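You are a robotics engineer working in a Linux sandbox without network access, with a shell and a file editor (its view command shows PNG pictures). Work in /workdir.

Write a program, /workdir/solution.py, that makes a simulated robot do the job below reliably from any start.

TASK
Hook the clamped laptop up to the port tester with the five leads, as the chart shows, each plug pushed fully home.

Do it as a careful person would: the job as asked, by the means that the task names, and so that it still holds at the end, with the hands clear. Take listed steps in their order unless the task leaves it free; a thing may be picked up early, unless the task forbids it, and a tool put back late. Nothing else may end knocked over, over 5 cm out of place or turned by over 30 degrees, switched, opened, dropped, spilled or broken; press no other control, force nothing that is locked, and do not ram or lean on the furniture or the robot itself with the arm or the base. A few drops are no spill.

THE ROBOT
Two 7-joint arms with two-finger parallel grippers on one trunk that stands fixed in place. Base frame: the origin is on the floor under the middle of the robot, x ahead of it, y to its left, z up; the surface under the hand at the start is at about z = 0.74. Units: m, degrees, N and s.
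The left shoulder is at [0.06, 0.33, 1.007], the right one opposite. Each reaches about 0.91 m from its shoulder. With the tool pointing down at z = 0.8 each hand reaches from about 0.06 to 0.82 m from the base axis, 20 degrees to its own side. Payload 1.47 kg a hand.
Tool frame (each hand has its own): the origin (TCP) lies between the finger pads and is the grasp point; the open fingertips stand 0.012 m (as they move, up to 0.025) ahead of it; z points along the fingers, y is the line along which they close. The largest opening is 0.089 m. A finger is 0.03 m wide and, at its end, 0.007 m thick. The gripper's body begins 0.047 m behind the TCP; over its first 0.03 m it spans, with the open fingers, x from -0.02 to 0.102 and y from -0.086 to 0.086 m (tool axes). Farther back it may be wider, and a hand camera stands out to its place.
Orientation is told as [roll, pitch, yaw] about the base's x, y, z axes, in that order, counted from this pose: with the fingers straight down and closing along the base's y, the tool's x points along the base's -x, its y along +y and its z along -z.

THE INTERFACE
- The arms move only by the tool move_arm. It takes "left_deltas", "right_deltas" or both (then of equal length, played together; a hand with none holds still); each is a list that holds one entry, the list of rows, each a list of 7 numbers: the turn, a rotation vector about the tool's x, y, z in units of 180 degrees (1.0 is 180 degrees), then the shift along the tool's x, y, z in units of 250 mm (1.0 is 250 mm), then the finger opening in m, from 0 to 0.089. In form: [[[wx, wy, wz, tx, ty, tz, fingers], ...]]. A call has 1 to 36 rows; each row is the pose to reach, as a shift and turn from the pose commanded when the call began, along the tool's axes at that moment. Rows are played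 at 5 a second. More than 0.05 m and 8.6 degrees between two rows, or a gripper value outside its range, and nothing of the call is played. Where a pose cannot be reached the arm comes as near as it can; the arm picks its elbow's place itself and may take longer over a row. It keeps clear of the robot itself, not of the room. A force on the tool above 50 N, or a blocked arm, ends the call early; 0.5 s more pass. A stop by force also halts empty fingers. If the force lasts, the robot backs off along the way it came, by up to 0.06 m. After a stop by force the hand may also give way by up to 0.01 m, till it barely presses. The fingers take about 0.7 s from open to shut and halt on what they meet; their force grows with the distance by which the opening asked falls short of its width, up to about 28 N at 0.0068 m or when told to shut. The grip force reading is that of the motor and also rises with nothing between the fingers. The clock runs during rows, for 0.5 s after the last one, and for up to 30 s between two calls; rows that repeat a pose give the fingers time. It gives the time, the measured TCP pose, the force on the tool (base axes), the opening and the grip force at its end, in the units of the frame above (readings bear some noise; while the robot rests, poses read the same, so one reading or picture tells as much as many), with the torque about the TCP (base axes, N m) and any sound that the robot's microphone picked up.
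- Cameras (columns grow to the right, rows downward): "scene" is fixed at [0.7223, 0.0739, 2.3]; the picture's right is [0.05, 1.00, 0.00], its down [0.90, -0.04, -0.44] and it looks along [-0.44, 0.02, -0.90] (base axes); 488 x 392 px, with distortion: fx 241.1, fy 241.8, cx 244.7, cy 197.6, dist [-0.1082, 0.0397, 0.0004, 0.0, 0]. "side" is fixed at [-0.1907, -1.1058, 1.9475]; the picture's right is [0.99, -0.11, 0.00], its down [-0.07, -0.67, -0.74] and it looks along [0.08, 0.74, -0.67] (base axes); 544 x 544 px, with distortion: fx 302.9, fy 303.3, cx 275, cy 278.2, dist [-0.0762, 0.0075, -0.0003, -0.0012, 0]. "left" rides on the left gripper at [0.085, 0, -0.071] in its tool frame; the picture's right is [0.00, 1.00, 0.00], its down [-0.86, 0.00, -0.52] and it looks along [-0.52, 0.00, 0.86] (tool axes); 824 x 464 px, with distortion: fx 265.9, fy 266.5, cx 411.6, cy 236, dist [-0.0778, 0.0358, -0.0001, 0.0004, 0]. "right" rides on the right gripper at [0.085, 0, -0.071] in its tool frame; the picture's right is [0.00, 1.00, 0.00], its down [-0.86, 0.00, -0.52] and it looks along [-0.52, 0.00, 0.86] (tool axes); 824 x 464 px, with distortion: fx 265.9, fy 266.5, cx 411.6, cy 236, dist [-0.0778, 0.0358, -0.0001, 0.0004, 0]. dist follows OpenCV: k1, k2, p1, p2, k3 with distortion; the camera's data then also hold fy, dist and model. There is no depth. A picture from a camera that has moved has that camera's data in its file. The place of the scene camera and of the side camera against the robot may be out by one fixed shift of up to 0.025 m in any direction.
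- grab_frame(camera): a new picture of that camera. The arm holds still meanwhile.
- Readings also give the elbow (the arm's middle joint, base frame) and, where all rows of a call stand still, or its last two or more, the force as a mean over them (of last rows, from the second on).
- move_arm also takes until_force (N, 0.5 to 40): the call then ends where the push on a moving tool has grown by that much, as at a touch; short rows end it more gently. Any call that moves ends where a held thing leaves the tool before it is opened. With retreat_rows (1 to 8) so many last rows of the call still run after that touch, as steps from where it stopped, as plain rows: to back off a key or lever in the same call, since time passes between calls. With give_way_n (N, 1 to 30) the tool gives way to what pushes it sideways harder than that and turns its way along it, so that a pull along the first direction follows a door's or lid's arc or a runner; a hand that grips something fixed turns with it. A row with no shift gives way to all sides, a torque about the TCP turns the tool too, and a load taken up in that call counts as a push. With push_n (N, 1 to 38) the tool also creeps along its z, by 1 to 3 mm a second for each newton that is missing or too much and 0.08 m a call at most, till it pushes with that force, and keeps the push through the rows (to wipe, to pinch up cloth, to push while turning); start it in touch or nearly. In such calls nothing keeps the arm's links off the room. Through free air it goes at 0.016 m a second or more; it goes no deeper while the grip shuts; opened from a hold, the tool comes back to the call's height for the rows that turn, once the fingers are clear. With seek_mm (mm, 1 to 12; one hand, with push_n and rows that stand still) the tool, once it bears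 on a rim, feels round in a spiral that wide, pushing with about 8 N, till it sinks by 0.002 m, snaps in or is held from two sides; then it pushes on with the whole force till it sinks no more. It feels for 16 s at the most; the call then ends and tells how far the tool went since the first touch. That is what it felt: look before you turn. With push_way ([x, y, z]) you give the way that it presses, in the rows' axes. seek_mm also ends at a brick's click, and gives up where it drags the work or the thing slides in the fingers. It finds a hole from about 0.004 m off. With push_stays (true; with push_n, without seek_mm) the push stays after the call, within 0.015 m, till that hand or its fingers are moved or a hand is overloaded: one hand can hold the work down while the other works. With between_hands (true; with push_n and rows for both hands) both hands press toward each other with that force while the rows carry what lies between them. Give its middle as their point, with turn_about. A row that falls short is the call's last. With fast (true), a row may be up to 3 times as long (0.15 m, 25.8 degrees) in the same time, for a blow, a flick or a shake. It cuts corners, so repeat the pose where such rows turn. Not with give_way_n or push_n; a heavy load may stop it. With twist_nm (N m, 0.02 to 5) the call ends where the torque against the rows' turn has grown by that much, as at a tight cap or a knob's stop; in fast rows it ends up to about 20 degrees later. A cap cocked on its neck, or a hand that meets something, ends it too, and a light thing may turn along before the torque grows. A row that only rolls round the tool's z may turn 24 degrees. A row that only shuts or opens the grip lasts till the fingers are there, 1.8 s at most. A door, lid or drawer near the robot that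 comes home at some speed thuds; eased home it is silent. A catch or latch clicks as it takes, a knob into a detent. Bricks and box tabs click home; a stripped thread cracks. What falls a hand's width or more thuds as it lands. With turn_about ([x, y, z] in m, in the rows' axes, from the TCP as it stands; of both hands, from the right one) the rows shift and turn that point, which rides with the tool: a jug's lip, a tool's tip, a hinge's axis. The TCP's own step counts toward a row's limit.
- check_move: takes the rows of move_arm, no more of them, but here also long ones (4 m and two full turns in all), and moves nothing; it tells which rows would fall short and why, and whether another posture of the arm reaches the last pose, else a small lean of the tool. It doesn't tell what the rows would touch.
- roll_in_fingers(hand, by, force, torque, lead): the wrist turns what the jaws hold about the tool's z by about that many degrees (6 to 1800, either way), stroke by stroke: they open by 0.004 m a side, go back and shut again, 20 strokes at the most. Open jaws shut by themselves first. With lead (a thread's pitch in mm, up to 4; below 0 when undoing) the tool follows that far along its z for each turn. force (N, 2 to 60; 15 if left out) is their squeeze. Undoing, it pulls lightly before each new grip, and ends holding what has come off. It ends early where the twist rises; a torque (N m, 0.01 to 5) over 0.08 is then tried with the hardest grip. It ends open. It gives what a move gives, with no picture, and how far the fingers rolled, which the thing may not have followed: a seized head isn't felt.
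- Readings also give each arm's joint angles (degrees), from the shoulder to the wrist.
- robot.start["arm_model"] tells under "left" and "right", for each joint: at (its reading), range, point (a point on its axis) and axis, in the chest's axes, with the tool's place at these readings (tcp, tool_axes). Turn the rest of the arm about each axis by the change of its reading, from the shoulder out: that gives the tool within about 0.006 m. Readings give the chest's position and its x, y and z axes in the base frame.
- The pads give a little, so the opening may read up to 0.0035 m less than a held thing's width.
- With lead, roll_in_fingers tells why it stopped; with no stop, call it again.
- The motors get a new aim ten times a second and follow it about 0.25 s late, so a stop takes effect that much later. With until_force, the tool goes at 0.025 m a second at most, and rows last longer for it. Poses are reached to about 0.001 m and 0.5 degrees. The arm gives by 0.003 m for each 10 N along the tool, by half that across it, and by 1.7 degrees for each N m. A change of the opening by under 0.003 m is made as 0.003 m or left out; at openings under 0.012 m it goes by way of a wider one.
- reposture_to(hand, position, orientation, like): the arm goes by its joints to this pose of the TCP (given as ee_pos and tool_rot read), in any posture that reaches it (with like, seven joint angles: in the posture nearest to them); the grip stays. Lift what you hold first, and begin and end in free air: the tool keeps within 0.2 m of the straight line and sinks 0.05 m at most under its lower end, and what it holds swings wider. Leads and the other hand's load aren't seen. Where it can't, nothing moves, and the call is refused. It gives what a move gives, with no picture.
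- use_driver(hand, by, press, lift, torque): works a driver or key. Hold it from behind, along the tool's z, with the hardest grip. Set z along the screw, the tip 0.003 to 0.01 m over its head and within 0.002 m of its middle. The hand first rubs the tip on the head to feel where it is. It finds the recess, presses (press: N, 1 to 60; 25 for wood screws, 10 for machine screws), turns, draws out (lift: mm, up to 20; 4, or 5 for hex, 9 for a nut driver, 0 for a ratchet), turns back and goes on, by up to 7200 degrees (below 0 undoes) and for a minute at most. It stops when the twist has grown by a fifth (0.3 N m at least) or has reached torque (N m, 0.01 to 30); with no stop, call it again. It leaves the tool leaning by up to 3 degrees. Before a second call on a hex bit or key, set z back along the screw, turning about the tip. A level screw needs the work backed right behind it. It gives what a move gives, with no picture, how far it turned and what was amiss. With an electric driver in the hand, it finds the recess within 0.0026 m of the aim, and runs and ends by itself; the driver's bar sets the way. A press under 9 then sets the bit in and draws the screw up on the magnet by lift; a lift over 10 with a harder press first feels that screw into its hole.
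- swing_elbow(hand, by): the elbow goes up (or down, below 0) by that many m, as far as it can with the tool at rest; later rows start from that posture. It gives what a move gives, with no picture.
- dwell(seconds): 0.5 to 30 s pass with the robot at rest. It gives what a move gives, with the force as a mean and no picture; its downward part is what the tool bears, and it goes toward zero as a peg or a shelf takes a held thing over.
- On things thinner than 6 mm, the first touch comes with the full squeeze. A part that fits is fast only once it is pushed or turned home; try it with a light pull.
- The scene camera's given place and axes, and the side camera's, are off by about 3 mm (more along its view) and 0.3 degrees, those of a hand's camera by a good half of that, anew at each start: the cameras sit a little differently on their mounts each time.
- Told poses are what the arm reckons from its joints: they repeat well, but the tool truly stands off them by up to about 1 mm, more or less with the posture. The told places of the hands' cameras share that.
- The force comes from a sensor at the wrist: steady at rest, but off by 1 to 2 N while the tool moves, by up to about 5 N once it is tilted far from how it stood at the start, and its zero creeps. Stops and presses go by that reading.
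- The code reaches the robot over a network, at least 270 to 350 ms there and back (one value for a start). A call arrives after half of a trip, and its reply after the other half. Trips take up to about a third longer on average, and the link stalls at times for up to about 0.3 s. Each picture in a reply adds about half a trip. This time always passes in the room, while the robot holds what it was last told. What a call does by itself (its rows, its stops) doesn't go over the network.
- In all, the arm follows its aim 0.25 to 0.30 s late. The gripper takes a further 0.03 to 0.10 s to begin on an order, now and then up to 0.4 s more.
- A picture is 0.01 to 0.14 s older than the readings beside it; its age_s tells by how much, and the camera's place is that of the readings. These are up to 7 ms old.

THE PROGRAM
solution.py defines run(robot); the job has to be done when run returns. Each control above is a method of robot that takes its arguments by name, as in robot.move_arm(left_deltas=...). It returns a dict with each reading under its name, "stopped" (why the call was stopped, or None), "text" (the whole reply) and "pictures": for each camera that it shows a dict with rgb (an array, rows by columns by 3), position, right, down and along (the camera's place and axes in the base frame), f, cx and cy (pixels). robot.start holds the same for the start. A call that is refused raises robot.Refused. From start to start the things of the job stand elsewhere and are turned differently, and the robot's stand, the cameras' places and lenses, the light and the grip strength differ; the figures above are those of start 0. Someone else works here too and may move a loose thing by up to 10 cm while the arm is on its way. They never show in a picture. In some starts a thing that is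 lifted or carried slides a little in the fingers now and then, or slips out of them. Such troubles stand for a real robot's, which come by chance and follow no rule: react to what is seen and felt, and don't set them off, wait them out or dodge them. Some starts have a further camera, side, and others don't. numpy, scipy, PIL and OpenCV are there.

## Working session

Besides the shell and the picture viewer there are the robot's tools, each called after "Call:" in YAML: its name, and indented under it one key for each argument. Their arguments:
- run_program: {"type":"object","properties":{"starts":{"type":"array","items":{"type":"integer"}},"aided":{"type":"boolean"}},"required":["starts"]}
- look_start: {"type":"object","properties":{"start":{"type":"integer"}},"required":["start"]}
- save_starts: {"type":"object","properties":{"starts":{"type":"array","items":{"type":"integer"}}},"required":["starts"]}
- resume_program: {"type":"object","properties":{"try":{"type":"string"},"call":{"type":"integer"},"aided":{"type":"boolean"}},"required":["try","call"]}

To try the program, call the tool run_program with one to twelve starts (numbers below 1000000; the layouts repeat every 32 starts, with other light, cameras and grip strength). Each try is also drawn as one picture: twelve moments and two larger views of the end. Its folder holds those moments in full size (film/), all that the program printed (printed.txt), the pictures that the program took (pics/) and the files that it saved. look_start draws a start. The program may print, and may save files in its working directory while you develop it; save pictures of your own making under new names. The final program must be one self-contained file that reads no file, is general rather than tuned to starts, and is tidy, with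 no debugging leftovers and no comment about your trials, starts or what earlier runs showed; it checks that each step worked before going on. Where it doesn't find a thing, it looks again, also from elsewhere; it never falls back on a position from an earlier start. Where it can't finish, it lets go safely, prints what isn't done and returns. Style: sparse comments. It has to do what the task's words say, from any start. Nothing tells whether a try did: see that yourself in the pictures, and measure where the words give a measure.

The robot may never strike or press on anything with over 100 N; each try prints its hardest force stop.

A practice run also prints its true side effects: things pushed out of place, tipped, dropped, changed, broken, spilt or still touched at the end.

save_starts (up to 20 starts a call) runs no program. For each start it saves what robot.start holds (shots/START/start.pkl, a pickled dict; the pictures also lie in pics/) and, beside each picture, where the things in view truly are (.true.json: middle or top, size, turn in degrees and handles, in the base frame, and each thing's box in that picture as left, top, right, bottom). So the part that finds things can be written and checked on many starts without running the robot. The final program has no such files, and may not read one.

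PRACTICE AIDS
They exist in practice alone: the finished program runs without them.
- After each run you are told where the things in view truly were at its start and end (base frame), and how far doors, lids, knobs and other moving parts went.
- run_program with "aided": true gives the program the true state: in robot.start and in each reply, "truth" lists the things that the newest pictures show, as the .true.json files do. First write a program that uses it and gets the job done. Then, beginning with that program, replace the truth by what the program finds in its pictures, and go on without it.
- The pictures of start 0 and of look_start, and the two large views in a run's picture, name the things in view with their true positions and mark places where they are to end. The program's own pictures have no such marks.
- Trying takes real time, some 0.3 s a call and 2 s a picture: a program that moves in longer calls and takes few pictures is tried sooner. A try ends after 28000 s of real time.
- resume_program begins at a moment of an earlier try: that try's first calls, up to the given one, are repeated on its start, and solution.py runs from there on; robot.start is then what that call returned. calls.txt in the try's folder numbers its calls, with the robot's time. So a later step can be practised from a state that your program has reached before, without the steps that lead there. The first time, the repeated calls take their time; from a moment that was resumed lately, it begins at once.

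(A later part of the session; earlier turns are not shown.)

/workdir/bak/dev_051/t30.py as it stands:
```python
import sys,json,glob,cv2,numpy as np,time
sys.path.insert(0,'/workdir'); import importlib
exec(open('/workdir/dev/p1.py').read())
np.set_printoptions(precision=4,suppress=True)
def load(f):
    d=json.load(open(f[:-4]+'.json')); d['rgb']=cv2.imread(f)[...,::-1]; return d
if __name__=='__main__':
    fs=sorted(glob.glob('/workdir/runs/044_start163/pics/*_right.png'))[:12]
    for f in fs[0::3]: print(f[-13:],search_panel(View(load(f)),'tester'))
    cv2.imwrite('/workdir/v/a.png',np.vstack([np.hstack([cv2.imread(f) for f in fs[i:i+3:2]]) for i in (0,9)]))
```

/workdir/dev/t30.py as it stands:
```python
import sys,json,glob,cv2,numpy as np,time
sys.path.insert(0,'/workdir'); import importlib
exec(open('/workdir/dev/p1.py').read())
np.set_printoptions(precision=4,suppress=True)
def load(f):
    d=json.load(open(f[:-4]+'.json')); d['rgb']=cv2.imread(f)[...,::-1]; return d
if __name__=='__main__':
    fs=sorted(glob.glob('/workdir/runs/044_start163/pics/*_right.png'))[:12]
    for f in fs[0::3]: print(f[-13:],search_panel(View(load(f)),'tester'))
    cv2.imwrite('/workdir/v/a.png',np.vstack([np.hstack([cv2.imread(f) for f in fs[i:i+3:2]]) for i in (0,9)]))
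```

View /workdir/v/a.png

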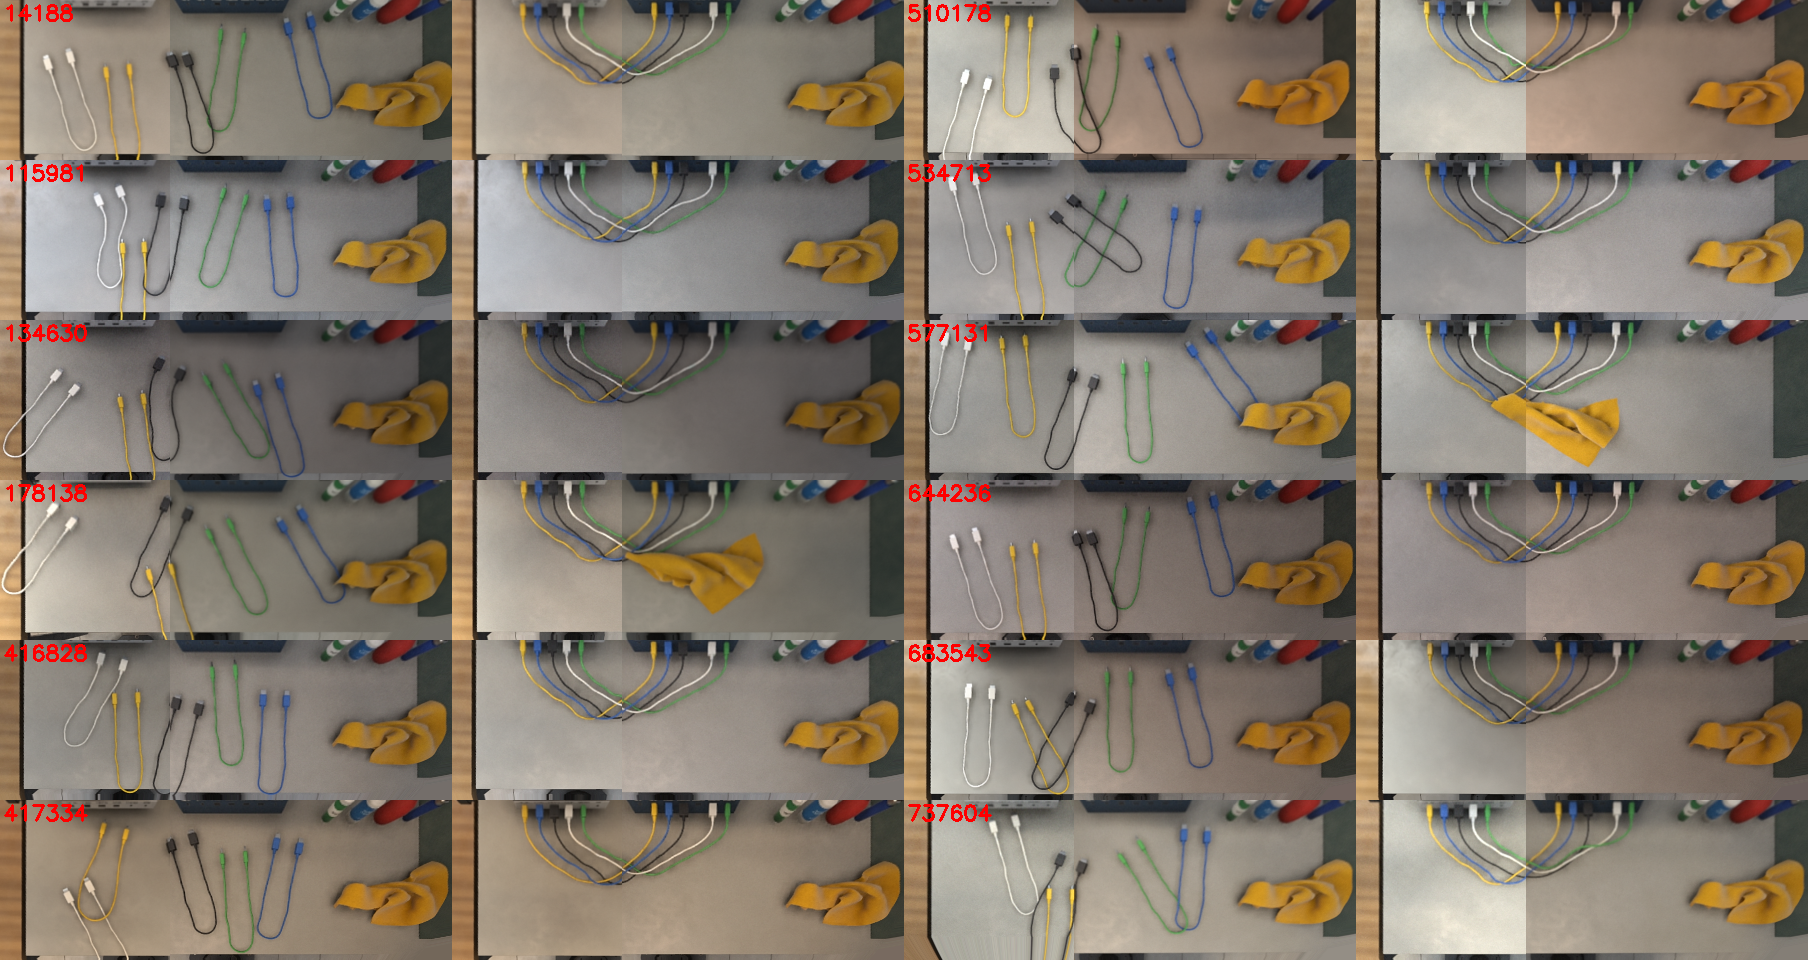

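Call:
run_program:
  starts: [990617,125081,258025,160786,508010,855139,521338,282231,58984,681755,953624,392807]

```text
start 990617: the program ran to its end; ended at 735 s after 345 calls; force stops 0; side effects: none; picture: runs/065_start990617/film.png
truly, at the start (base frame, m): power lead middle [0.36, 0.118, 0.743]; power plug middle [0.488, 0.167, 0.746], turned -81.0 degrees; power plug middle [0.497, 0.11, 0.746], turned -81.0 degrees; network lead middle [0.391, -0.258, 0.743]; network plug middle [0.529, -0.245, 0.747], turned -97.0 degrees; network plug middle [0.523, -0.303, 0.747], turned -97.0 degrees; video lead middle [0.457, -0.077, 0.746]; video plug middle [0.522, 0.048, 0.746], turned -43.0 degrees; video plug middle [0.562, 0.006, 0.747], turned -39.0 degrees; data lead middle [0.478, 0.245, 0.743]; data plug middle [0.601, 0.306, 0.745], turned -76.0 degrees; data plug middle [0.615, 0.25, 0.745], turned -76.0 degrees; sound lead middle [0.441, -0.036, 0.743]; sound plug middle [0.577, -0.065, 0.745], turned -111.0 degrees; sound plug middle [0.555, -0.119, 0.745], turned -110.0 degrees
truly, at the end (base frame, m): power lead middle [0.519, 0.079, 0.76]; power plug middle [0.621, 0.242, 0.781], turned -90.0 degrees; power plug middle [0.621, -0.084, 0.781], turned -91.0 degrees; network lead middle [0.519, 0.046, 0.762]; network plug middle [0.622, 0.209, 0.782], turned -90.0 degrees; network plug middle [0.622, -0.117, 0.782], turned -90.0 degrees; video lead middle [0.519, 0.012, 0.76]; video plug middle [0.62, 0.176, 0.782], turned -89.0 degrees; video plug middle [0.62, -0.15, 0.782], turned -89.0 degrees; data lead middle [0.53, -0.036, 0.764]; data plug middle [0.62, 0.143, 0.782], turned -90.0 degrees; data plug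 middle [0.62, -0.216, 0.781], turned -90.0 degrees; sound lead middle [0.53, -0.07, 0.76]; sound plug middle [0.623, 0.11, 0.782], turned -89.0 degrees; sound plug middle [0.623, -0.249, 0.782], turned -91.0 degrees; swab tube middle [0.625, -0.387, 0.784], turned -90.0 degrees

start 125081: the program ran to its end; ended at 783 s after 377 calls; force stops 0; side effects: none; picture: runs/065_start125081/film.png
truly, at the start (base frame, m): power lead middle [0.36, 0.118, 0.743]; power plug middle [0.488, 0.168, 0.746], turned -81.0 degrees; power plug middle [0.497, 0.11, 0.746], turned -81.0 degrees; network lead middle [0.391, -0.258, 0.743]; network plug middle [0.529, -0.245, 0.747], turned -97.0 degrees; network plug middle [0.523, -0.302, 0.747], turned -97.0 degrees; video lead middle [0.457, -0.077, 0.746]; video plug middle [0.522, 0.049, 0.746], turned -43.0 degrees; video plug middle [0.562, 0.006, 0.747], turned -39.0 degrees; data lead middle [0.478, 0.246, 0.743]; data plug middle [0.601, 0.306, 0.745], turned -76.0 degrees; data plug middle [0.615, 0.25, 0.745], turned -76.0 degrees; sound lead middle [0.441, -0.036, 0.743]; sound plug middle [0.577, -0.064, 0.745], turned -111.0 degrees; sound plug middle [0.555, -0.119, 0.745], turned -110.0 degrees; swab tube middle [0.625, -0.387, 0.784], turned -90.0 degrees
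truly, at the end (base frame, m): power lead middle [0.519, 0.079, 0.759]; power plug middle [0.62, 0.243, 0.781], turned -90.0 degrees; power plug middle [0.621, -0.084, 0.782], turned -90.0 degrees; network lead middle [0.519, 0.046, 0.761]; network plug middle [0.622, 0.209, 0.782], turned -90.0 degrees; network plug middle [0.622, -0.116, 0.782], turned -90.0 degrees; video lead middle [0.519, 0.013, 0.759]; video plug middle [0.62, 0.176, 0.781], turned -90.0 degrees; video plug middle [0.62, -0.15, 0.782], turned -89.0 degrees; data lead middle [0.53, -0.036, 0.764]; data plug middle [0.62, 0.144, 0.781], turned -90.0 degrees; data plug middle [0.62, -0.216, 0.781], turned -90.0 degrees; sound lead middle [0.53, -0.07, 0.76]; sound plug middle [0.623, 0.111, 0.782], turned -89.0 degrees; sound plug middle [0.623, -0.249, 0.782], turned -90.0 degrees; swab tube middle [0.625, -0.387, 0.784], turned -90.0 degrees

start 258025: the program ran to its end; ended at 996 s after 425 calls; force stops 0; side effects: none; picture: runs/065_start258025/film.png
truly, at the start (base frame, m): power lead middle [0.473, 0.009, 0.744]; power plug middle [0.563, 0.112, 0.746], turned -52.0 degrees; power plug middle [0.598, 0.067, 0.746], turned -54.0 degrees; network lead middle [0.433, -0.314, 0.743]; network plug middle [0.552, -0.241, 0.747], turned -70.0 degrees; network plug middle [0.571, -0.295, 0.747], turned -70.0 degrees; video lead middle [0.405, 0.015, 0.745]; video plug middle [0.532, 0.059, 0.746], turned -81.0 degrees; video plug middle [0.544, 0.004, 0.746], turned -89.0 degrees; data lead middle [0.341, 0.22, 0.743]; data plug middle [0.47, 0.268, 0.745], turned -82.0 degrees; data plug middle [0.478, 0.211, 0.745], turned -82.0 degrees; sound lead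 middle [0.435, -0.039, 0.744]; sound plug middle [0.573, -0.041, 0.746], turned -106.0 degrees; sound plug middle [0.563, -0.098, 0.745], turned -101.0 degrees; swab tube middle [0.625, -0.387, 0.784], turned -90.0 degrees
truly, at the end (base frame, m): power lead middle [0.519, 0.077, 0.761]; power plug middle [0.621, 0.243, 0.781], turned -90.0 degrees; power plug middle [0.621, -0.084, 0.781], turned -90.0 degrees; network lead middle [0.519, 0.044, 0.758]; network plug middle [0.622, 0.209, 0.782], turned -90.0 degrees; network plug middle [0.622, -0.117, 0.781], turned -90.0 degrees; video lead middle [0.517, 0.014, 0.762]; video plug middle [0.62, -0.149, 0.78], turned 90.0 degrees; video plug middle [0.62, 0.176, 0.782], turned 92.0 degrees; data lead middle [0.531, -0.036, 0.762]; data plug middle [0.62, 0.143, 0.781], turned -90.0 degrees; data plug middle [0.62, -0.216, 0.781], turned -90.0 degrees; sound lead middle [0.531, -0.069, 0.759]; sound plug middle [0.623, 0.111, 0.782], turned -90.0 degrees; sound plug middle [0.623, -0.248, 0.782], turned -91.0 degrees; swab tube middle [0.625, -0.387, 0.784], turned -90.0 degrees

start 160786: the program ran to its end; ended at 1560 s after 714 calls; force stops 0; side effects: none; picture: runs/065_start160786/film.png
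truly, at the start (base frame, m): power lead middle [0.494, 0.147, 0.743]; power plug middle [0.601, 0.159, 0.746], turned -62.0 degrees; power plug middle [0.628, 0.108, 0.746], turned -62.0 degrees; network lead middle [0.418, -0.184, 0.743]; network plug middle [0.537, -0.111, 0.747], turned -70.0 degrees; network plug middle [0.556, -0.165, 0.747], turned -70.0 degrees; video lead middle [0.387, 0.093, 0.743]; video plug middle [0.522, 0.117, 0.746], turned -92.0 degrees; video plug middle [0.52, 0.059, 0.746], turned -92.0 degrees; data lead middle [0.302, 0.34, 0.741]; data plug middle [0.437, 0.362, 0.745], turned -93.0 degrees; data plug middle [0.434, 0.304, 0.745], turned -93.0 degrees; sound lead middle [0.427, -0.074, 0.743]; sound plug middle [0.54, 0.008, 0.745], turned -66.0 degrees; sound plug middle [0.564, -0.045, 0.745], turned -66.0 degrees; swab tube middle [0.625, -0.287, 0.784], turned -90.0 degrees
truly, at the end (base frame, m): power lead middle [0.545, 0.171, 0.767]; power plug middle [0.621, 0.016, 0.782], turned -90.0 degrees; power plug middle [0.621, 0.343, 0.782], turned 90.0 degrees; network lead middle [0.518, 0.148, 0.762]; network plug middle [0.622, -0.017, 0.782], turned 90.0 degrees; network plug middle [0.622, 0.309, 0.782], turned 90.0 degrees; video lead middle [0.52, 0.109, 0.761]; video plug middle [0.62, 0.276, 0.782], turned -90.0 degrees; video plug middle [0.62, -0.05, 0.782], turned -89.0 degrees; data lead middle [0.531, 0.065, 0.763]; data plug middle [0.62, 0.244, 0.782], turned -90.0 degrees; data plug middle [0.621, -0.115, 0.782], turned -90.0 degrees; sound lead middle [0.53, 0.031, 0.76]; sound plug middle [0.623, 0.211, 0.782], turned -90.0 degrees; sound plug middle [0.623, -0.149, 0.782], turned -91.0 degrees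; swab tube middle [0.625, -0.287, 0.784], turned -90.0 degrees

start 508010: the program ran to its end; ended at 1255 s after 600 calls; force stops 0; side effects: none; picture: runs/065_start508010/film.png
truly, at the start (base frame, m): power lead middle [0.467, 0.105, 0.743]; power plug middle [0.594, 0.156, 0.746], turned -80.0 degrees; power plug middle [0.604, 0.099, 0.746], turned -80.0 degrees; network lead middle [0.542, -0.347, 0.743]; network plug middle [0.649, -0.258, 0.747], turned -62.0 degrees; network plug middle [0.676, -0.31, 0.747], turned -62.0 degrees; video lead middle [0.453, -0.068, 0.743]; video plug middle [0.59, -0.066, 0.746], turned -101.0 degrees; video plug middle [0.578, -0.123, 0.746], turned -101.0 degrees; data lead middle [0.539, 0.191, 0.743]; data plug middle [0.665, 0.236, 0.745], turned -77.0 degrees; data plug middle [0.678, 0.179, 0.745], turned -77.0 degrees; sound lead middle [0.52, -0.183, 0.743]; sound plug middle [0.649, -0.129, 0.745], turned -79.0 degrees; sound plug middle [0.66, -0.186, 0.745], turned -79.0 degrees
truly, at the end (base frame, m): power lead middle [0.619, 0.079, 0.759]; power plug middle [0.72, 0.243, 0.781], turned -90.0 degrees; power plug middle [0.721, -0.084, 0.781], turned -90.0 degrees; network lead middle [0.631, 0.045, 0.757]; network plug middle [0.722, 0.21, 0.782], turned 90.0 degrees; network plug middle [0.722, -0.116, 0.782], turned -90.0 degrees; video lead middle [0.62, 0.012, 0.759]; video plug middle [0.72, 0.177, 0.781], turned -90.0 degrees; video plug middle [0.72, -0.15, 0.782], turned -89.0 degrees; data lead middle [0.63, -0.035, 0.764]; data plug middle [0.72, 0.143, 0.781], turned -90.0 degrees; data plug middle [0.72, -0.216, 0.781], turned -90.0 degrees; sound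 lead middle [0.63, -0.07, 0.76]; sound plug middle [0.723, 0.111, 0.782], turned -89.0 degrees; sound plug middle [0.723, -0.249, 0.782], turned -90.0 degrees; swab tube middle [0.725, -0.387, 0.784], turned -90.0 degrees

start 855139: the program ran to its end; ended at 814 s after 387 calls; force stops 0; side effects: none; picture: runs/065_start855139/film.png
truly, at the start (base frame, m): power lead middle [0.474, 0.041, 0.743]; power plug middle [0.594, 0.106, 0.746], turned -79.0 degrees; power plug middle [0.613, 0.051, 0.746], turned -74.0 degrees; network lead middle [0.491, -0.351, 0.743]; network plug middle [0.621, -0.304, 0.747], turned -82.0 degrees; network plug middle [0.629, -0.362, 0.747], turned -82.0 degrees; video lead middle [0.45, 0.034, 0.745]; video plug middle [0.572, -0.038, 0.746], turned -131.0 degrees; video plug middle [0.523, -0.079, 0.746], turned -129.0 degrees; data lead middle [0.508, 0.296, 0.743]; data plug middle [0.632, 0.239, 0.745], turned -127.0 degrees; data plug middle [0.598, 0.193, 0.745], turned -127.0 degrees; sound lead middle [0.473, -0.153, 0.743]; sound plug middle [0.613, -0.148, 0.745], turned -100.0 degrees; sound plug middle [0.603, -0.205, 0.745], turned -100.0 degrees; swab tube middle [0.675, -0.437, 0.784], turned -90.0 degrees
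truly, at the end (base frame, m): power lead middle [0.569, 0.03, 0.759]; power plug middle [0.67, 0.193, 0.781], turned -89.0 degrees; power plug middle [0.671, -0.134, 0.782], turned -90.0 degrees; network lead middle [0.569, -0.004, 0.762]; network plug middle [0.672, 0.159, 0.782], turned -90.0 degrees; network plug middle [0.673, -0.167, 0.782], turned -90.0 degrees; video lead middle [0.569, -0.036, 0.76]; video plug middle [0.67, 0.126, 0.782], turned -89.0 degrees; video plug middle [0.67, -0.2, 0.782], turned -90.0 degrees; data lead middle [0.58, -0.086, 0.766]; data plug middle [0.67, 0.093, 0.782], turned -90.0 degrees; data plug middle [0.671, -0.266, 0.781], turned -90.0 degrees; sound lead middle [0.58, -0.119, 0.762]; sound plug middle [0.673, 0.061, 0.782], turned -90.0 degrees; sound plug middle [0.673, -0.299, 0.782], turned -90.0 degrees; swab tube middle [0.675, -0.437, 0.784], turned -90.0 degrees

start 521338: the program ran to its end; ended at 970 s after 461 calls; force stops 0; side effects: none; picture: runs/065_start521338/film.png
truly, at the start (base frame, m): power lead middle [0.302, -0.057, 0.741]; power plug middle [0.424, 0.006, 0.746], turned -74.0 degrees; power plug middle [0.439, -0.049, 0.746], turned -74.0 degrees; network lead middle [0.446, -0.418, 0.743]; network plug middle [0.548, -0.323, 0.747], turned -59.0 degrees; network plug middle [0.578, -0.373, 0.747], turned -59.0 degrees; video lead middle [0.465, -0.006, 0.743]; video plug middle [0.599, -0.034, 0.746], turned -114.0 degrees; video plug middle [0.576, -0.087, 0.746], turned -114.0 degrees; data lead middle [0.462, 0.304, 0.743]; data plug middle [0.586, 0.247, 0.745], turned -127.0 degrees; data plug middle [0.551, 0.2, 0.745], turned -127.0 degrees;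 sound lead middle [0.419, -0.228, 0.743]; sound plug middle [0.529, -0.142, 0.745], turned -63.0 degrees; sound plug middle [0.555, -0.193, 0.745], turned -63.0 degrees; swab tube middle [0.625, -0.437, 0.784], turned -90.0 degrees
truly, at the end (base frame, m): power lead middle [0.52, 0.029, 0.759]; power plug middle [0.62, 0.193, 0.781], turned -90.0 degrees; power plug middle [0.621, -0.134, 0.781], turned -90.0 degrees; network lead middle [0.519, -0.01, 0.763]; network plug middle [0.622, 0.159, 0.782], turned -90.0 degrees; network plug middle [0.623, -0.167, 0.782], turned -90.0 degrees; video lead middle [0.527, -0.047, 0.762]; video plug middle [0.62, 0.126, 0.782], turned -89.0 degrees; video plug middle [0.62, -0.2, 0.782], turned -88.0 degrees; data lead middle [0.529, -0.086, 0.768]; data plug middle [0.62, 0.093, 0.781], turned -90.0 degrees; data plug middle [0.621, -0.266, 0.782], turned -90.0 degrees; sound lead middle [0.53, -0.115, 0.761]; sound plug middle [0.623, 0.061, 0.782], turned -90.0 degrees; sound plug middle [0.623, -0.298, 0.782], turned -91.0 degrees; screen cloth middle [0.445, -0.249, 0.75], its own corners [[0.464, -0.06, 0.761], [0.441, -0.23, 0.741], [0.539, -0.391, 0.741], [0.325, -0.311, 0.741]], 39% lying open
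Not right: a lead is caught in something loose and has drawn it out of place.

start 282231: the program ran to its end; ended at 926 s after 406 calls; force stops 0; side effects: none; picture: runs/065_start282231/film.png
truly, at the start (base frame, m): power lead middle [0.377, 0.13, 0.744]; power plug middle [0.493, 0.207, 0.746], turned -68.0 degrees; power plug middle [0.502, 0.171, 0.746], turned -61.0 degrees; network lead middle [0.444, -0.245, 0.743]; network plug middle [0.567, -0.182, 0.747], turned -75.0 degrees; network plug middle [0.583, -0.238, 0.747], turned -75.0 degrees; video lead middle [0.388, 0.102, 0.745]; video plug middle [0.519, 0.067, 0.746], turned -122.0 degrees; video plug middle [0.495, 0.016, 0.746], turned -110.0 degrees; data lead middle [0.398, 0.3, 0.743]; data plug middle [0.533, 0.322, 0.745], turned -93.0 degrees; data plug middle [0.531, 0.265, 0.745], turned -93.0 degrees; sound lead middle [0.437, -0.059, 0.743]; sound plug middle [0.573, -0.027, 0.745], turned -89.0 degrees; sound plug middle [0.574, -0.085, 0.745], turned -89.0 degrees; swab tube middle [0.625, -0.337, 0.784], turned -90.0 degrees
truly, at the end (base frame, m): power lead middle [0.527, 0.123, 0.763]; power plug middle [0.62, 0.293, 0.781], turned 90.0 degrees; power plug middle [0.621, -0.034, 0.782], turned -90.0 degrees; network lead middle [0.518, 0.096, 0.766]; network plug middle [0.622, 0.259, 0.782], turned -90.0 degrees; network plug middle [0.622, -0.066, 0.782], turned -90.0 degrees; video lead middle [0.52, 0.062, 0.758]; video plug middle [0.62, 0.226, 0.782], turned -90.0 degrees; video plug middle [0.62, -0.1, 0.782], turned -89.0 degrees; data lead middle [0.53, 0.014, 0.766]; data plug middle [0.62, 0.193, 0.782], turned -90.0 degrees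; data plug middle [0.62, -0.165, 0.781], turned -90.0 degrees; sound lead middle [0.529, -0.019, 0.763]; sound plug middle [0.623, 0.161, 0.782], turned -89.0 degrees; sound plug middle [0.623, -0.199, 0.782], turned -90.0 degrees; swab tube middle [0.625, -0.337, 0.784], turned -90.0 degrees

start 58984: the program ran to its end; ended at 737 s after 361 calls; force stops 0; side effects: none; picture: runs/065_start58984/film.png
truly, at the start (base frame, m): power lead middle [0.382, 0.103, 0.743]; power plug middle [0.516, 0.072, 0.746], turned -115.0 degrees; power plug middle [0.491, 0.02, 0.746], turned -115.0 degrees; network lead middle [0.45, -0.422, 0.743]; network plug middle [0.572, -0.356, 0.747], turned -73.0 degrees; network plug middle [0.589, -0.411, 0.747], turned -73.0 degrees; video lead middle [0.412, -0.082, 0.743]; video plug middle [0.545, -0.047, 0.746], turned -87.0 degrees; video plug middle [0.547, -0.104, 0.746], turned -87.0 degrees; data lead middle [0.36, 0.222, 0.743]; data plug middle [0.493, 0.189, 0.745], turned -116.0 degrees; data plug middle [0.467, 0.137, 0.745], turned -116.0 degrees; sound lead middle [0.393, -0.293, 0.743]; sound plug middle [0.517, -0.229, 0.745], turned -75.0 degrees; sound plug middle [0.533, -0.285, 0.745], turned -75.0 degrees; swab tube middle [0.625, -0.487, 0.784], turned -90.0 degrees
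truly, at the end (base frame, m): power lead middle [0.52, -0.021, 0.76]; power plug middle [0.621, 0.142, 0.782], turned -90.0 degrees; power plug middle [0.621, -0.184, 0.781], turned -90.0 degrees; network lead middle [0.519, -0.055, 0.763]; network plug middle [0.622, 0.109, 0.782], turned -90.0 degrees; network plug middle [0.623, -0.217, 0.782], turned -90.0 degrees; video lead middle [0.52, -0.087, 0.758]; video plug middle [0.62, 0.076, 0.782], turned -89.0 degrees; video plug middle [0.62, -0.25, 0.782], turned -90.0 degrees; data lead middle [0.53, -0.136, 0.765]; data plug middle [0.62, 0.043, 0.781], turned -90.0 degrees; data plug middle [0.62, -0.316, 0.782], turned -90.0 degrees; sound lead middle [0.529, -0.17, 0.762]; sound plug middle [0.623, 0.01, 0.782], turned -89.0 degrees; sound plug middle [0.623, -0.349, 0.782], turned -90.0 degrees; swab tube middle [0.625, -0.487, 0.784], turned -90.0 degrees

start 681755: the program ran to its end; ended at 698 s after 352 calls; force stops 0; side effects: none; picture: runs/065_start681755/film.png
truly, at the start (base frame, m): power lead middle [0.278, 0.204, 0.743]; power plug middle [0.415, 0.235, 0.746], turned -88.0 degrees; power plug middle [0.41, 0.177, 0.746], turned -90.0 degrees; network lead middle [0.385, -0.187, 0.743]; network plug middle [0.523, -0.169, 0.747], turned -94.0 degrees; network plug middle [0.519, -0.227, 0.747], turned -94.0 degrees; video lead middle [0.315, 0.095, 0.743]; video plug middle [0.451, 0.115, 0.746], turned -94.0 degrees; video plug middle [0.447, 0.057, 0.746], turned -94.0 degrees; data lead middle [0.272, 0.324, 0.742]; data plug middle [0.394, 0.377, 0.745], turned -73.0 degrees; data plug middle [0.413, 0.323, 0.745], turned -80.0 degrees; sound lead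 middle [0.344, -0.035, 0.743]; sound plug middle [0.482, -0.01, 0.745], turned -92.0 degrees; sound plug middle [0.48, -0.068, 0.745], turned -92.0 degrees; swab tube middle [0.575, -0.287, 0.784], turned -90.0 degrees
truly, at the end (base frame, m): power lead middle [0.47, 0.18, 0.759]; power plug middle [0.571, 0.342, 0.782], turned -90.0 degrees; power plug middle [0.571, 0.016, 0.782], turned -90.0 degrees; network lead middle [0.468, 0.146, 0.763]; network plug middle [0.572, 0.309, 0.782], turned -90.0 degrees; network plug middle [0.572, -0.017, 0.782], turned -90.0 degrees; video lead middle [0.47, 0.113, 0.758]; video plug middle [0.57, 0.276, 0.782], turned -89.0 degrees; video plug middle [0.57, -0.05, 0.782], turned -89.0 degrees; data lead middle [0.48, 0.064, 0.764]; data plug middle [0.57, 0.243, 0.782], turned -90.0 degrees; data plug middle [0.57, -0.116, 0.782], turned -90.0 degrees; sound lead middle [0.48, 0.031, 0.762]; sound plug middle [0.573, 0.21, 0.782], turned -90.0 degrees; sound plug middle [0.573, -0.149, 0.782], turned -91.0 degrees; swab tube middle [0.575, -0.287, 0.784], turned -90.0 degrees

start 953624: the program ran to its end; ended at 810 s after 381 calls; force stops 0; side effects: none; picture: runs/065_start953624/film.png
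truly, at the start (base frame, m): power lead middle [0.479, 0.183, 0.745]; power plug middle [0.615, 0.166, 0.746], turned -114.0 degrees; power plug middle [0.594, 0.108, 0.746], turned -105.0 degrees; network lead middle [0.536, -0.326, 0.743]; network plug middle [0.636, -0.229, 0.747], turned -58.0 degrees; network plug middle [0.667, -0.279, 0.747], turned -58.0 degrees; video lead middle [0.458, 0.038, 0.744]; video plug middle [0.589, -0.004, 0.746], turned -120.0 degrees; video plug middle [0.56, -0.054, 0.746], turned -120.0 degrees; data lead middle [0.535, 0.204, 0.743]; data plug middle [0.637, 0.295, 0.745], turned -62.0 degrees; data plug middle [0.666, 0.244, 0.745], turned -61.0 degrees; sound lead middle [0.536, -0.034, 0.743]; sound plug middle [0.675, -0.052, 0.745], turned -109.0 degrees; sound plug middle [0.656, -0.107, 0.745], turned -109.0 degrees
truly, at the end (base frame, m): power lead middle [0.619, 0.08, 0.76]; power plug middle [0.721, 0.242, 0.782], turned -90.0 degrees; power plug middle [0.721, -0.084, 0.782], turned -90.0 degrees; network lead middle [0.618, 0.046, 0.763]; network plug middle [0.722, 0.209, 0.782], turned -89.0 degrees; network plug middle [0.722, -0.117, 0.782], turned -90.0 degrees; video lead middle [0.62, 0.013, 0.759]; video plug middle [0.72, 0.176, 0.782], turned -88.0 degrees; video plug middle [0.72, -0.15, 0.782], turned -88.0 degrees; data lead middle [0.63, -0.037, 0.764]; data plug middle [0.72, 0.143, 0.782], turned -90.0 degrees; data plug middle [0.72, -0.216, 0.781], turned -90.0 degrees; sound lead middle [0.631, -0.071, 0.76]; sound plug middle [0.723, 0.11, 0.782], turned -90.0 degrees; sound plug middle [0.723, -0.249, 0.782], turned -91.0 degrees; swab tube middle [0.725, -0.387, 0.784], turned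 -90.0 degrees

start 392807: the program ran to its end; ended at 897 s after 423 calls; force stops 0; side effects: none; picture: runs/065_start392807/film.png
truly, at the start (base frame, m): power lead middle [0.417, 0.219, 0.743]; power plug middle [0.549, 0.262, 0.746], turned -81.0 degrees; power plug middle [0.553, 0.2, 0.746], turned -83.0 degrees; network lead middle [0.493, -0.262, 0.743]; network plug middle [0.602, -0.176, 0.747], turned -64.0 degrees; network plug middle [0.628, -0.228, 0.747], turned -64.0 degrees; video lead middle [0.506, 0.069, 0.744]; video plug middle [0.618, 0.146, 0.746], turned -73.0 degrees; video plug middle [0.643, 0.092, 0.746], turned -71.0 degrees; data lead middle [0.526, 0.197, 0.744]; data plug middle [0.628, 0.277, 0.745], turned -71.0 degrees; data plug middle [0.666, 0.229, 0.745], turned -65.0 degrees; sound lead middle [0.46, 0.037, 0.744]; sound plug middle [0.6, 0.027, 0.746], turned -101.0 degrees; sound plug middle [0.584, -0.027, 0.745], turned -106.0 degrees; swab tube middle [0.675, -0.287, 0.784], turned -90.0 degrees
truly, at the end (base frame, m): power lead middle [0.568, 0.179, 0.761]; power plug middle [0.67, 0.343, 0.781], turned -90.0 degrees; power plug middle [0.671, 0.016, 0.782], turned -91.0 degrees; network lead middle [0.568, 0.14, 0.764]; network plug middle [0.672, 0.31, 0.782], turned -89.0 degrees; network plug middle [0.672, -0.016, 0.782], turned -90.0 degrees; video lead middle [0.579, 0.118, 0.764]; video plug middle [0.67, -0.05, 0.782], turned -89.0 degrees; video plug middle [0.67, 0.276, 0.782], turned 91.0 degrees; data lead middle [0.58, 0.063, 0.761]; data plug middle [0.67, 0.244, 0.781], turned -90.0 degrees; data plug middle [0.67, -0.115, 0.781], turned -90.0 degrees;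 sound lead middle [0.58, 0.031, 0.76]; sound plug middle [0.673, 0.211, 0.782], turned -90.0 degrees; sound plug middle [0.673, -0.148, 0.782], turned -91.0 degrees; screen cloth middle [0.485, -0.109, 0.748], its own corners [[0.528, 0.091, 0.757], [0.492, -0.107, 0.741], [0.568, -0.273, 0.741], [0.339, -0.128, 0.741]], 50% lying open
Not right: a lead is caught in something loose and has drawn it out of place.
```

```bash
cd /workdir; cmp solution.py bak/final_064.py && echo same; python dev/chk.py 065; python -c "import random; r=random.SystemRandom(); s=[r.randrange(4000,1000000) for _ in range(5)]; print(s)"
```

```text
same
[558877, 321455, 166382, 54043, 511439]
```

View /workdir/v/a.png

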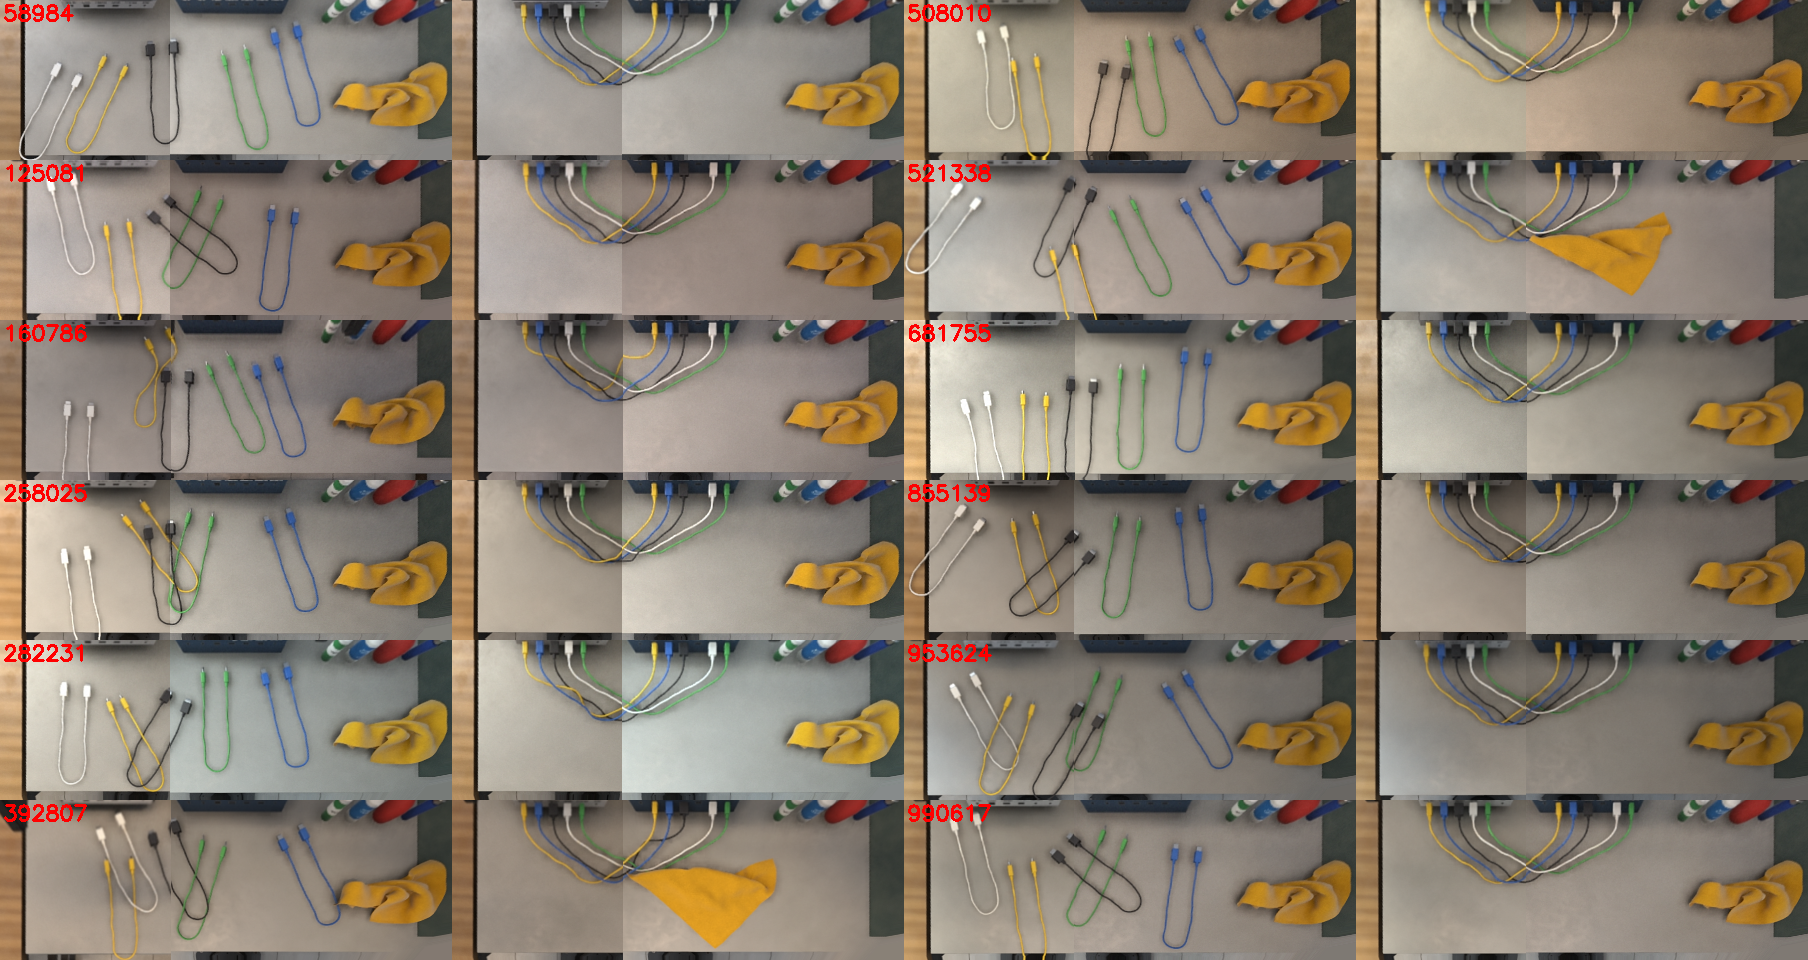

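Call:
run_program:
  starts: [558877,321455,166382,54043,511439]

```text
start 558877: the program ran to its end; ended at 984 s after 465 calls; force stops 0; side effects: none; picture: runs/066_start558877/film.png
truly, at the start (base frame, m): power lead middle [0.521, 0.146, 0.743]; power plug middle [0.658, 0.147, 0.746], turned -102.0 degrees; power plug middle [0.646, 0.09, 0.746], turned -102.0 degrees; network lead middle [0.538, -0.224, 0.743]; network plug middle [0.677, -0.234, 0.747], turned -106.0 degrees; network plug middle [0.66, -0.29, 0.747], turned -106.0 degrees; video lead middle [0.543, -0.077, 0.743]; video plug middle [0.643, 0.018, 0.746], turned -59.0 degrees; video plug middle [0.673, -0.032, 0.746], turned -60.0 degrees; data lead middle [0.422, 0.271, 0.742]; data plug middle [0.558, 0.283, 0.745], turned -97.0 degrees; data plug middle [0.551, 0.226, 0.745], turned -97.0 degrees; sound lead middle [0.521, -0.128, 0.744]; sound plug middle [0.657, -0.089, 0.746], turned -85.0 degrees; sound plug middle [0.658, -0.146, 0.745], turned -88.0 degrees
truly, at the end (base frame, m): power lead middle [0.619, 0.08, 0.759]; power plug middle [0.721, 0.243, 0.782], turned -90.0 degrees; power plug middle [0.721, -0.084, 0.782], turned -90.0 degrees; network lead middle [0.618, 0.045, 0.764]; network plug middle [0.722, 0.209, 0.782], turned -89.0 degrees; network plug middle [0.723, -0.117, 0.782], turned -90.0 degrees; video lead middle [0.625, 0.015, 0.755]; video plug middle [0.72, -0.15, 0.782], turned -89.0 degrees; video plug middle [0.72, 0.176, 0.782], turned 90.0 degrees; data lead middle [0.63, -0.037, 0.764]; data plug middle [0.72, 0.144, 0.781], turned -90.0 degrees; data plug middle [0.721, -0.216, 0.782], turned -90.0 degrees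; sound lead middle [0.63, -0.069, 0.762]; sound plug middle [0.723, 0.111, 0.782], turned -89.0 degrees; sound plug middle [0.723, -0.249, 0.782], turned -90.0 degrees; swab tube middle [0.725, -0.387, 0.784], turned -90.0 degrees

start 321455: the program ran to its end; ended at 829 s after 380 calls; force stops 0; side effects: none; picture: runs/066_start321455/film.png
truly, at the start (base frame, m): power lead middle [0.379, 0.154, 0.744]; power plug middle [0.511, 0.11, 0.746], turned -124.0 degrees; power plug middle [0.476, 0.06, 0.746], turned -114.0 degrees; network lead middle [0.447, -0.245, 0.743]; network plug middle [0.584, -0.225, 0.747], turned -94.0 degrees; network plug middle [0.581, -0.283, 0.747], turned -94.0 degrees; video lead middle [0.441, -0.021, 0.743]; video plug middle [0.56, 0.048, 0.746], turned -72.0 degrees; video plug middle [0.578, -0.007, 0.746], turned -72.0 degrees; data lead middle [0.323, 0.158, 0.744]; data plug middle [0.435, 0.238, 0.746], turned -67.0 degrees; data plug middle [0.456, 0.185, 0.745], turned -72.0 degrees; sound lead middle [0.427, -0.107, 0.743]; sound plug middle [0.565, -0.081, 0.745], turned -91.0 degrees; sound plug middle [0.563, -0.139, 0.745], turned -91.0 degrees; swab tube middle [0.625, -0.387, 0.784], turned -90.0 degrees
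truly, at the end (base frame, m): power lead middle [0.518, 0.081, 0.761]; power plug middle [0.621, 0.243, 0.782], turned -90.0 degrees; power plug middle [0.621, -0.084, 0.782], turned -90.0 degrees; network lead middle [0.519, 0.046, 0.762]; network plug middle [0.622, 0.209, 0.782], turned -90.0 degrees; network plug middle [0.622, -0.117, 0.782], turned -90.0 degrees; video lead middle [0.521, 0.013, 0.758]; video plug middle [0.62, 0.176, 0.782], turned -90.0 degrees; video plug middle [0.62, -0.15, 0.782], turned -89.0 degrees; data lead middle [0.53, -0.036, 0.763]; data plug middle [0.62, 0.143, 0.782], turned -90.0 degrees; data plug middle [0.62, -0.215, 0.781], turned -90.0 degrees; sound lead middle [0.53, -0.069, 0.761]; sound plug middle [0.623, 0.111, 0.782], turned -90.0 degrees; sound plug middle [0.623, -0.249, 0.782], turned -90.0 degrees; swab tube middle [0.625, -0.387, 0.784], turned -90.0 degrees

start 166382: the program ran to its end; ended at 869 s after 411 calls; force stops 0; side effects: none; picture: runs/066_start166382/film.png
truly, at the start (base frame, m): power lead middle [0.467, 0.199, 0.743]; power plug middle [0.598, 0.157, 0.746], turned -120.0 degrees; power plug middle [0.569, 0.107, 0.746], turned -120.0 degrees; network lead middle [0.443, -0.298, 0.743]; network plug middle [0.579, -0.272, 0.747], turned -91.0 degrees; network plug middle [0.578, -0.33, 0.747], turned -91.0 degrees; video lead middle [0.479, -0.026, 0.743]; video plug middle [0.595, 0.047, 0.746], turned -70.0 degrees; video plug middle [0.615, -0.007, 0.746], turned -70.0 degrees; data lead middle [0.336, 0.188, 0.743]; data plug middle [0.448, 0.269, 0.746], turned -67.0 degrees; data plug middle [0.469, 0.215, 0.746], turned -64.0 degrees; sound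 lead middle [0.425, -0.202, 0.743]; sound plug middle [0.54, -0.122, 0.745], turned -67.0 degrees; sound plug middle [0.562, -0.176, 0.745], turned -67.0 degrees; swab tube middle [0.625, -0.387, 0.784], turned -90.0 degrees
truly, at the end (base frame, m): power lead middle [0.519, 0.082, 0.761]; power plug middle [0.621, 0.243, 0.781], turned -90.0 degrees; power plug middle [0.621, -0.084, 0.782], turned -90.0 degrees; network lead middle [0.518, 0.047, 0.762]; network plug middle [0.622, 0.209, 0.782], turned -90.0 degrees; network plug middle [0.622, -0.117, 0.782], turned -90.0 degrees; video lead middle [0.52, 0.013, 0.758]; video plug middle [0.62, 0.176, 0.782], turned -88.0 degrees; video plug middle [0.62, -0.15, 0.782], turned -89.0 degrees; data lead middle [0.534, -0.039, 0.764]; data plug middle [0.62, 0.143, 0.782], turned -90.0 degrees; data plug middle [0.62, -0.215, 0.782], turned -90.0 degrees; sound lead middle [0.53, -0.07, 0.761]; sound plug middle [0.623, 0.111, 0.782], turned -89.0 degrees; sound plug middle [0.623, -0.248, 0.782], turned -91.0 degrees; swab tube middle [0.625, -0.387, 0.784], turned -90.0 degrees

start 54043: the program ran to its end; ended at 725 s after 341 calls; force stops 0; side effects: none; picture: runs/066_start54043/film.png
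truly, at the start (base frame, m): power lead middle [0.278, 0.204, 0.743]; power plug middle [0.415, 0.235, 0.746], turned -88.0 degrees; power plug middle [0.41, 0.177, 0.746], turned -90.0 degrees; network lead middle [0.386, -0.187, 0.743]; network plug middle [0.523, -0.169, 0.747], turned -94.0 degrees; network plug middle [0.519, -0.227, 0.747], turned -94.0 degrees; video lead middle [0.315, 0.095, 0.743]; video plug middle [0.451, 0.115, 0.746], turned -94.0 degrees; video plug middle [0.447, 0.057, 0.746], turned -94.0 degrees; data lead middle [0.272, 0.324, 0.742]; data plug middle [0.393, 0.377, 0.745], turned -73.0 degrees; data plug middle [0.413, 0.323, 0.745], turned -80.0 degrees; sound lead middle [0.344, -0.035, 0.743]; sound plug middle [0.482, -0.01, 0.745], turned -92.0 degrees; sound plug middle [0.48, -0.068, 0.745], turned -92.0 degrees; swab tube middle [0.575, -0.287, 0.784], turned -90.0 degrees
truly, at the end (base frame, m): power lead middle [0.469, 0.18, 0.759]; power plug middle [0.57, 0.343, 0.782], turned -90.0 degrees; power plug middle [0.571, 0.016, 0.782], turned -90.0 degrees; network lead middle [0.468, 0.147, 0.763]; network plug middle [0.572, 0.309, 0.782], turned -90.0 degrees; network plug middle [0.572, -0.016, 0.782], turned -90.0 degrees; video lead middle [0.47, 0.113, 0.757]; video plug middle [0.57, 0.276, 0.782], turned -88.0 degrees; video plug middle [0.57, -0.05, 0.782], turned -90.0 degrees; data lead middle [0.48, 0.064, 0.763]; data plug middle [0.57, 0.244, 0.781], turned -90.0 degrees; data plug middle [0.57, -0.116, 0.781], turned -90.0 degrees; sound lead middle [0.48, 0.031, 0.762]; sound plug middle [0.573, 0.211, 0.782], turned -90.0 degrees; sound plug middle [0.573, -0.149, 0.782], turned -91.0 degrees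; swab tube middle [0.575, -0.287, 0.784], turned -90.0 degrees

start 511439: the program ran to its end; ended at 800 s after 360 calls; force stops 0; side effects: none; picture: runs/066_start511439/film.png
truly, at the start (base frame, m): power lead middle [0.379, 0.154, 0.744]; power plug middle [0.511, 0.11, 0.746], turned -124.0 degrees; power plug middle [0.476, 0.06, 0.746], turned -114.0 degrees; network lead middle [0.447, -0.245, 0.743]; network plug middle [0.584, -0.225, 0.747], turned -94.0 degrees; network plug middle [0.581, -0.283, 0.747], turned -94.0 degrees; video lead middle [0.441, -0.021, 0.743]; video plug middle [0.56, 0.048, 0.746], turned -72.0 degrees; video plug middle [0.578, -0.007, 0.746], turned -72.0 degrees; data lead middle [0.323, 0.158, 0.744]; data plug middle [0.435, 0.238, 0.746], turned -67.0 degrees; data plug middle [0.456, 0.185, 0.745], turned -72.0 degrees; sound lead middle [0.427, -0.107, 0.743]; sound plug middle [0.565, -0.081, 0.745], turned -91.0 degrees; sound plug middle [0.563, -0.139, 0.745], turned -91.0 degrees
truly, at the end (base frame, m): power lead middle [0.525, 0.074, 0.768]; power plug middle [0.621, 0.243, 0.782], turned 90.0 degrees; power plug middle [0.621, -0.084, 0.781], turned -91.0 degrees; network lead middle [0.518, 0.046, 0.765]; network plug middle [0.622, 0.209, 0.782], turned -90.0 degrees; network plug middle [0.622, -0.117, 0.782], turned -90.0 degrees; video lead middle [0.521, 0.013, 0.758]; video plug middle [0.62, 0.176, 0.782], turned -89.0 degrees; video plug middle [0.62, -0.15, 0.782], turned -89.0 degrees; data lead middle [0.53, -0.036, 0.763]; data plug middle [0.62, 0.143, 0.781], turned -90.0 degrees; data plug middle [0.62, -0.215, 0.782], turned -91.0 degrees; sound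 lead middle [0.53, -0.069, 0.761]; sound plug middle [0.623, 0.111, 0.782], turned -89.0 degrees; sound plug middle [0.623, -0.249, 0.782], turned -90.0 degrees; swab tube middle [0.625, -0.387, 0.784], turned -90.0 degrees
```

```bash
cd /workdir; cmp solution.py runs/066_start511439/solution.py && echo same; python dev/chk.py 066; cat runs/066_*/printed.txt | head
```

```text
same
```

View /workdir/v/a.png

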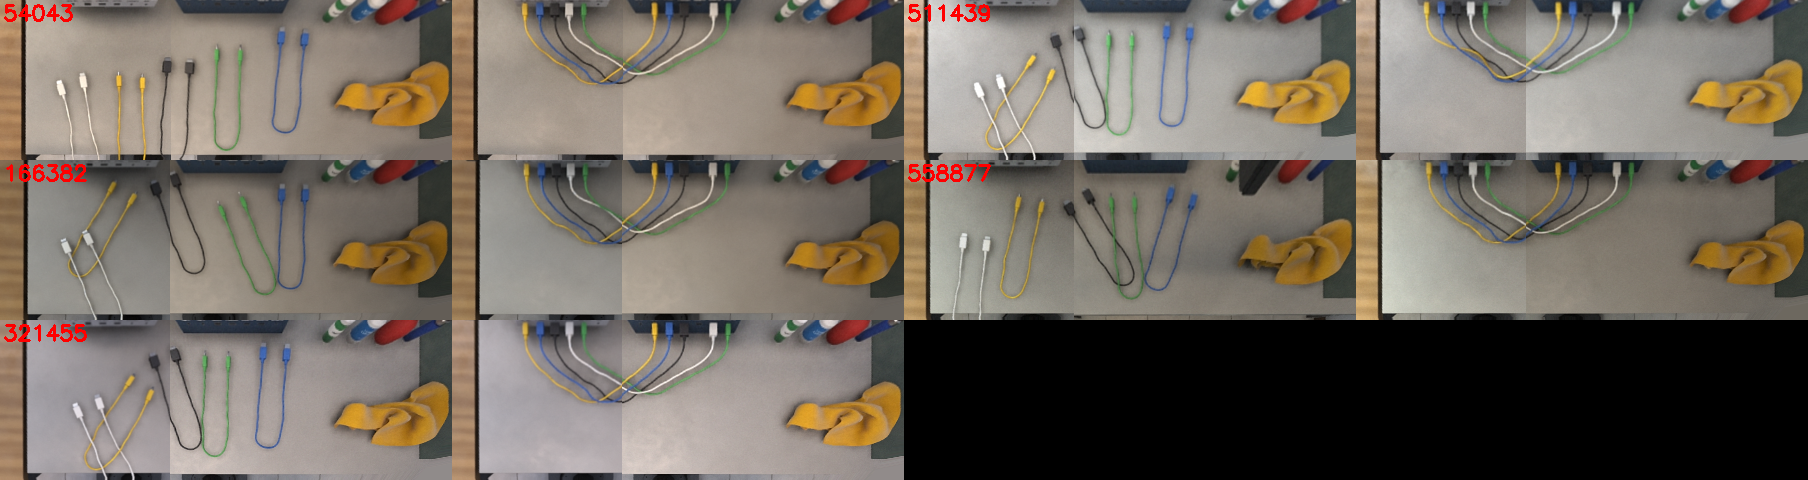

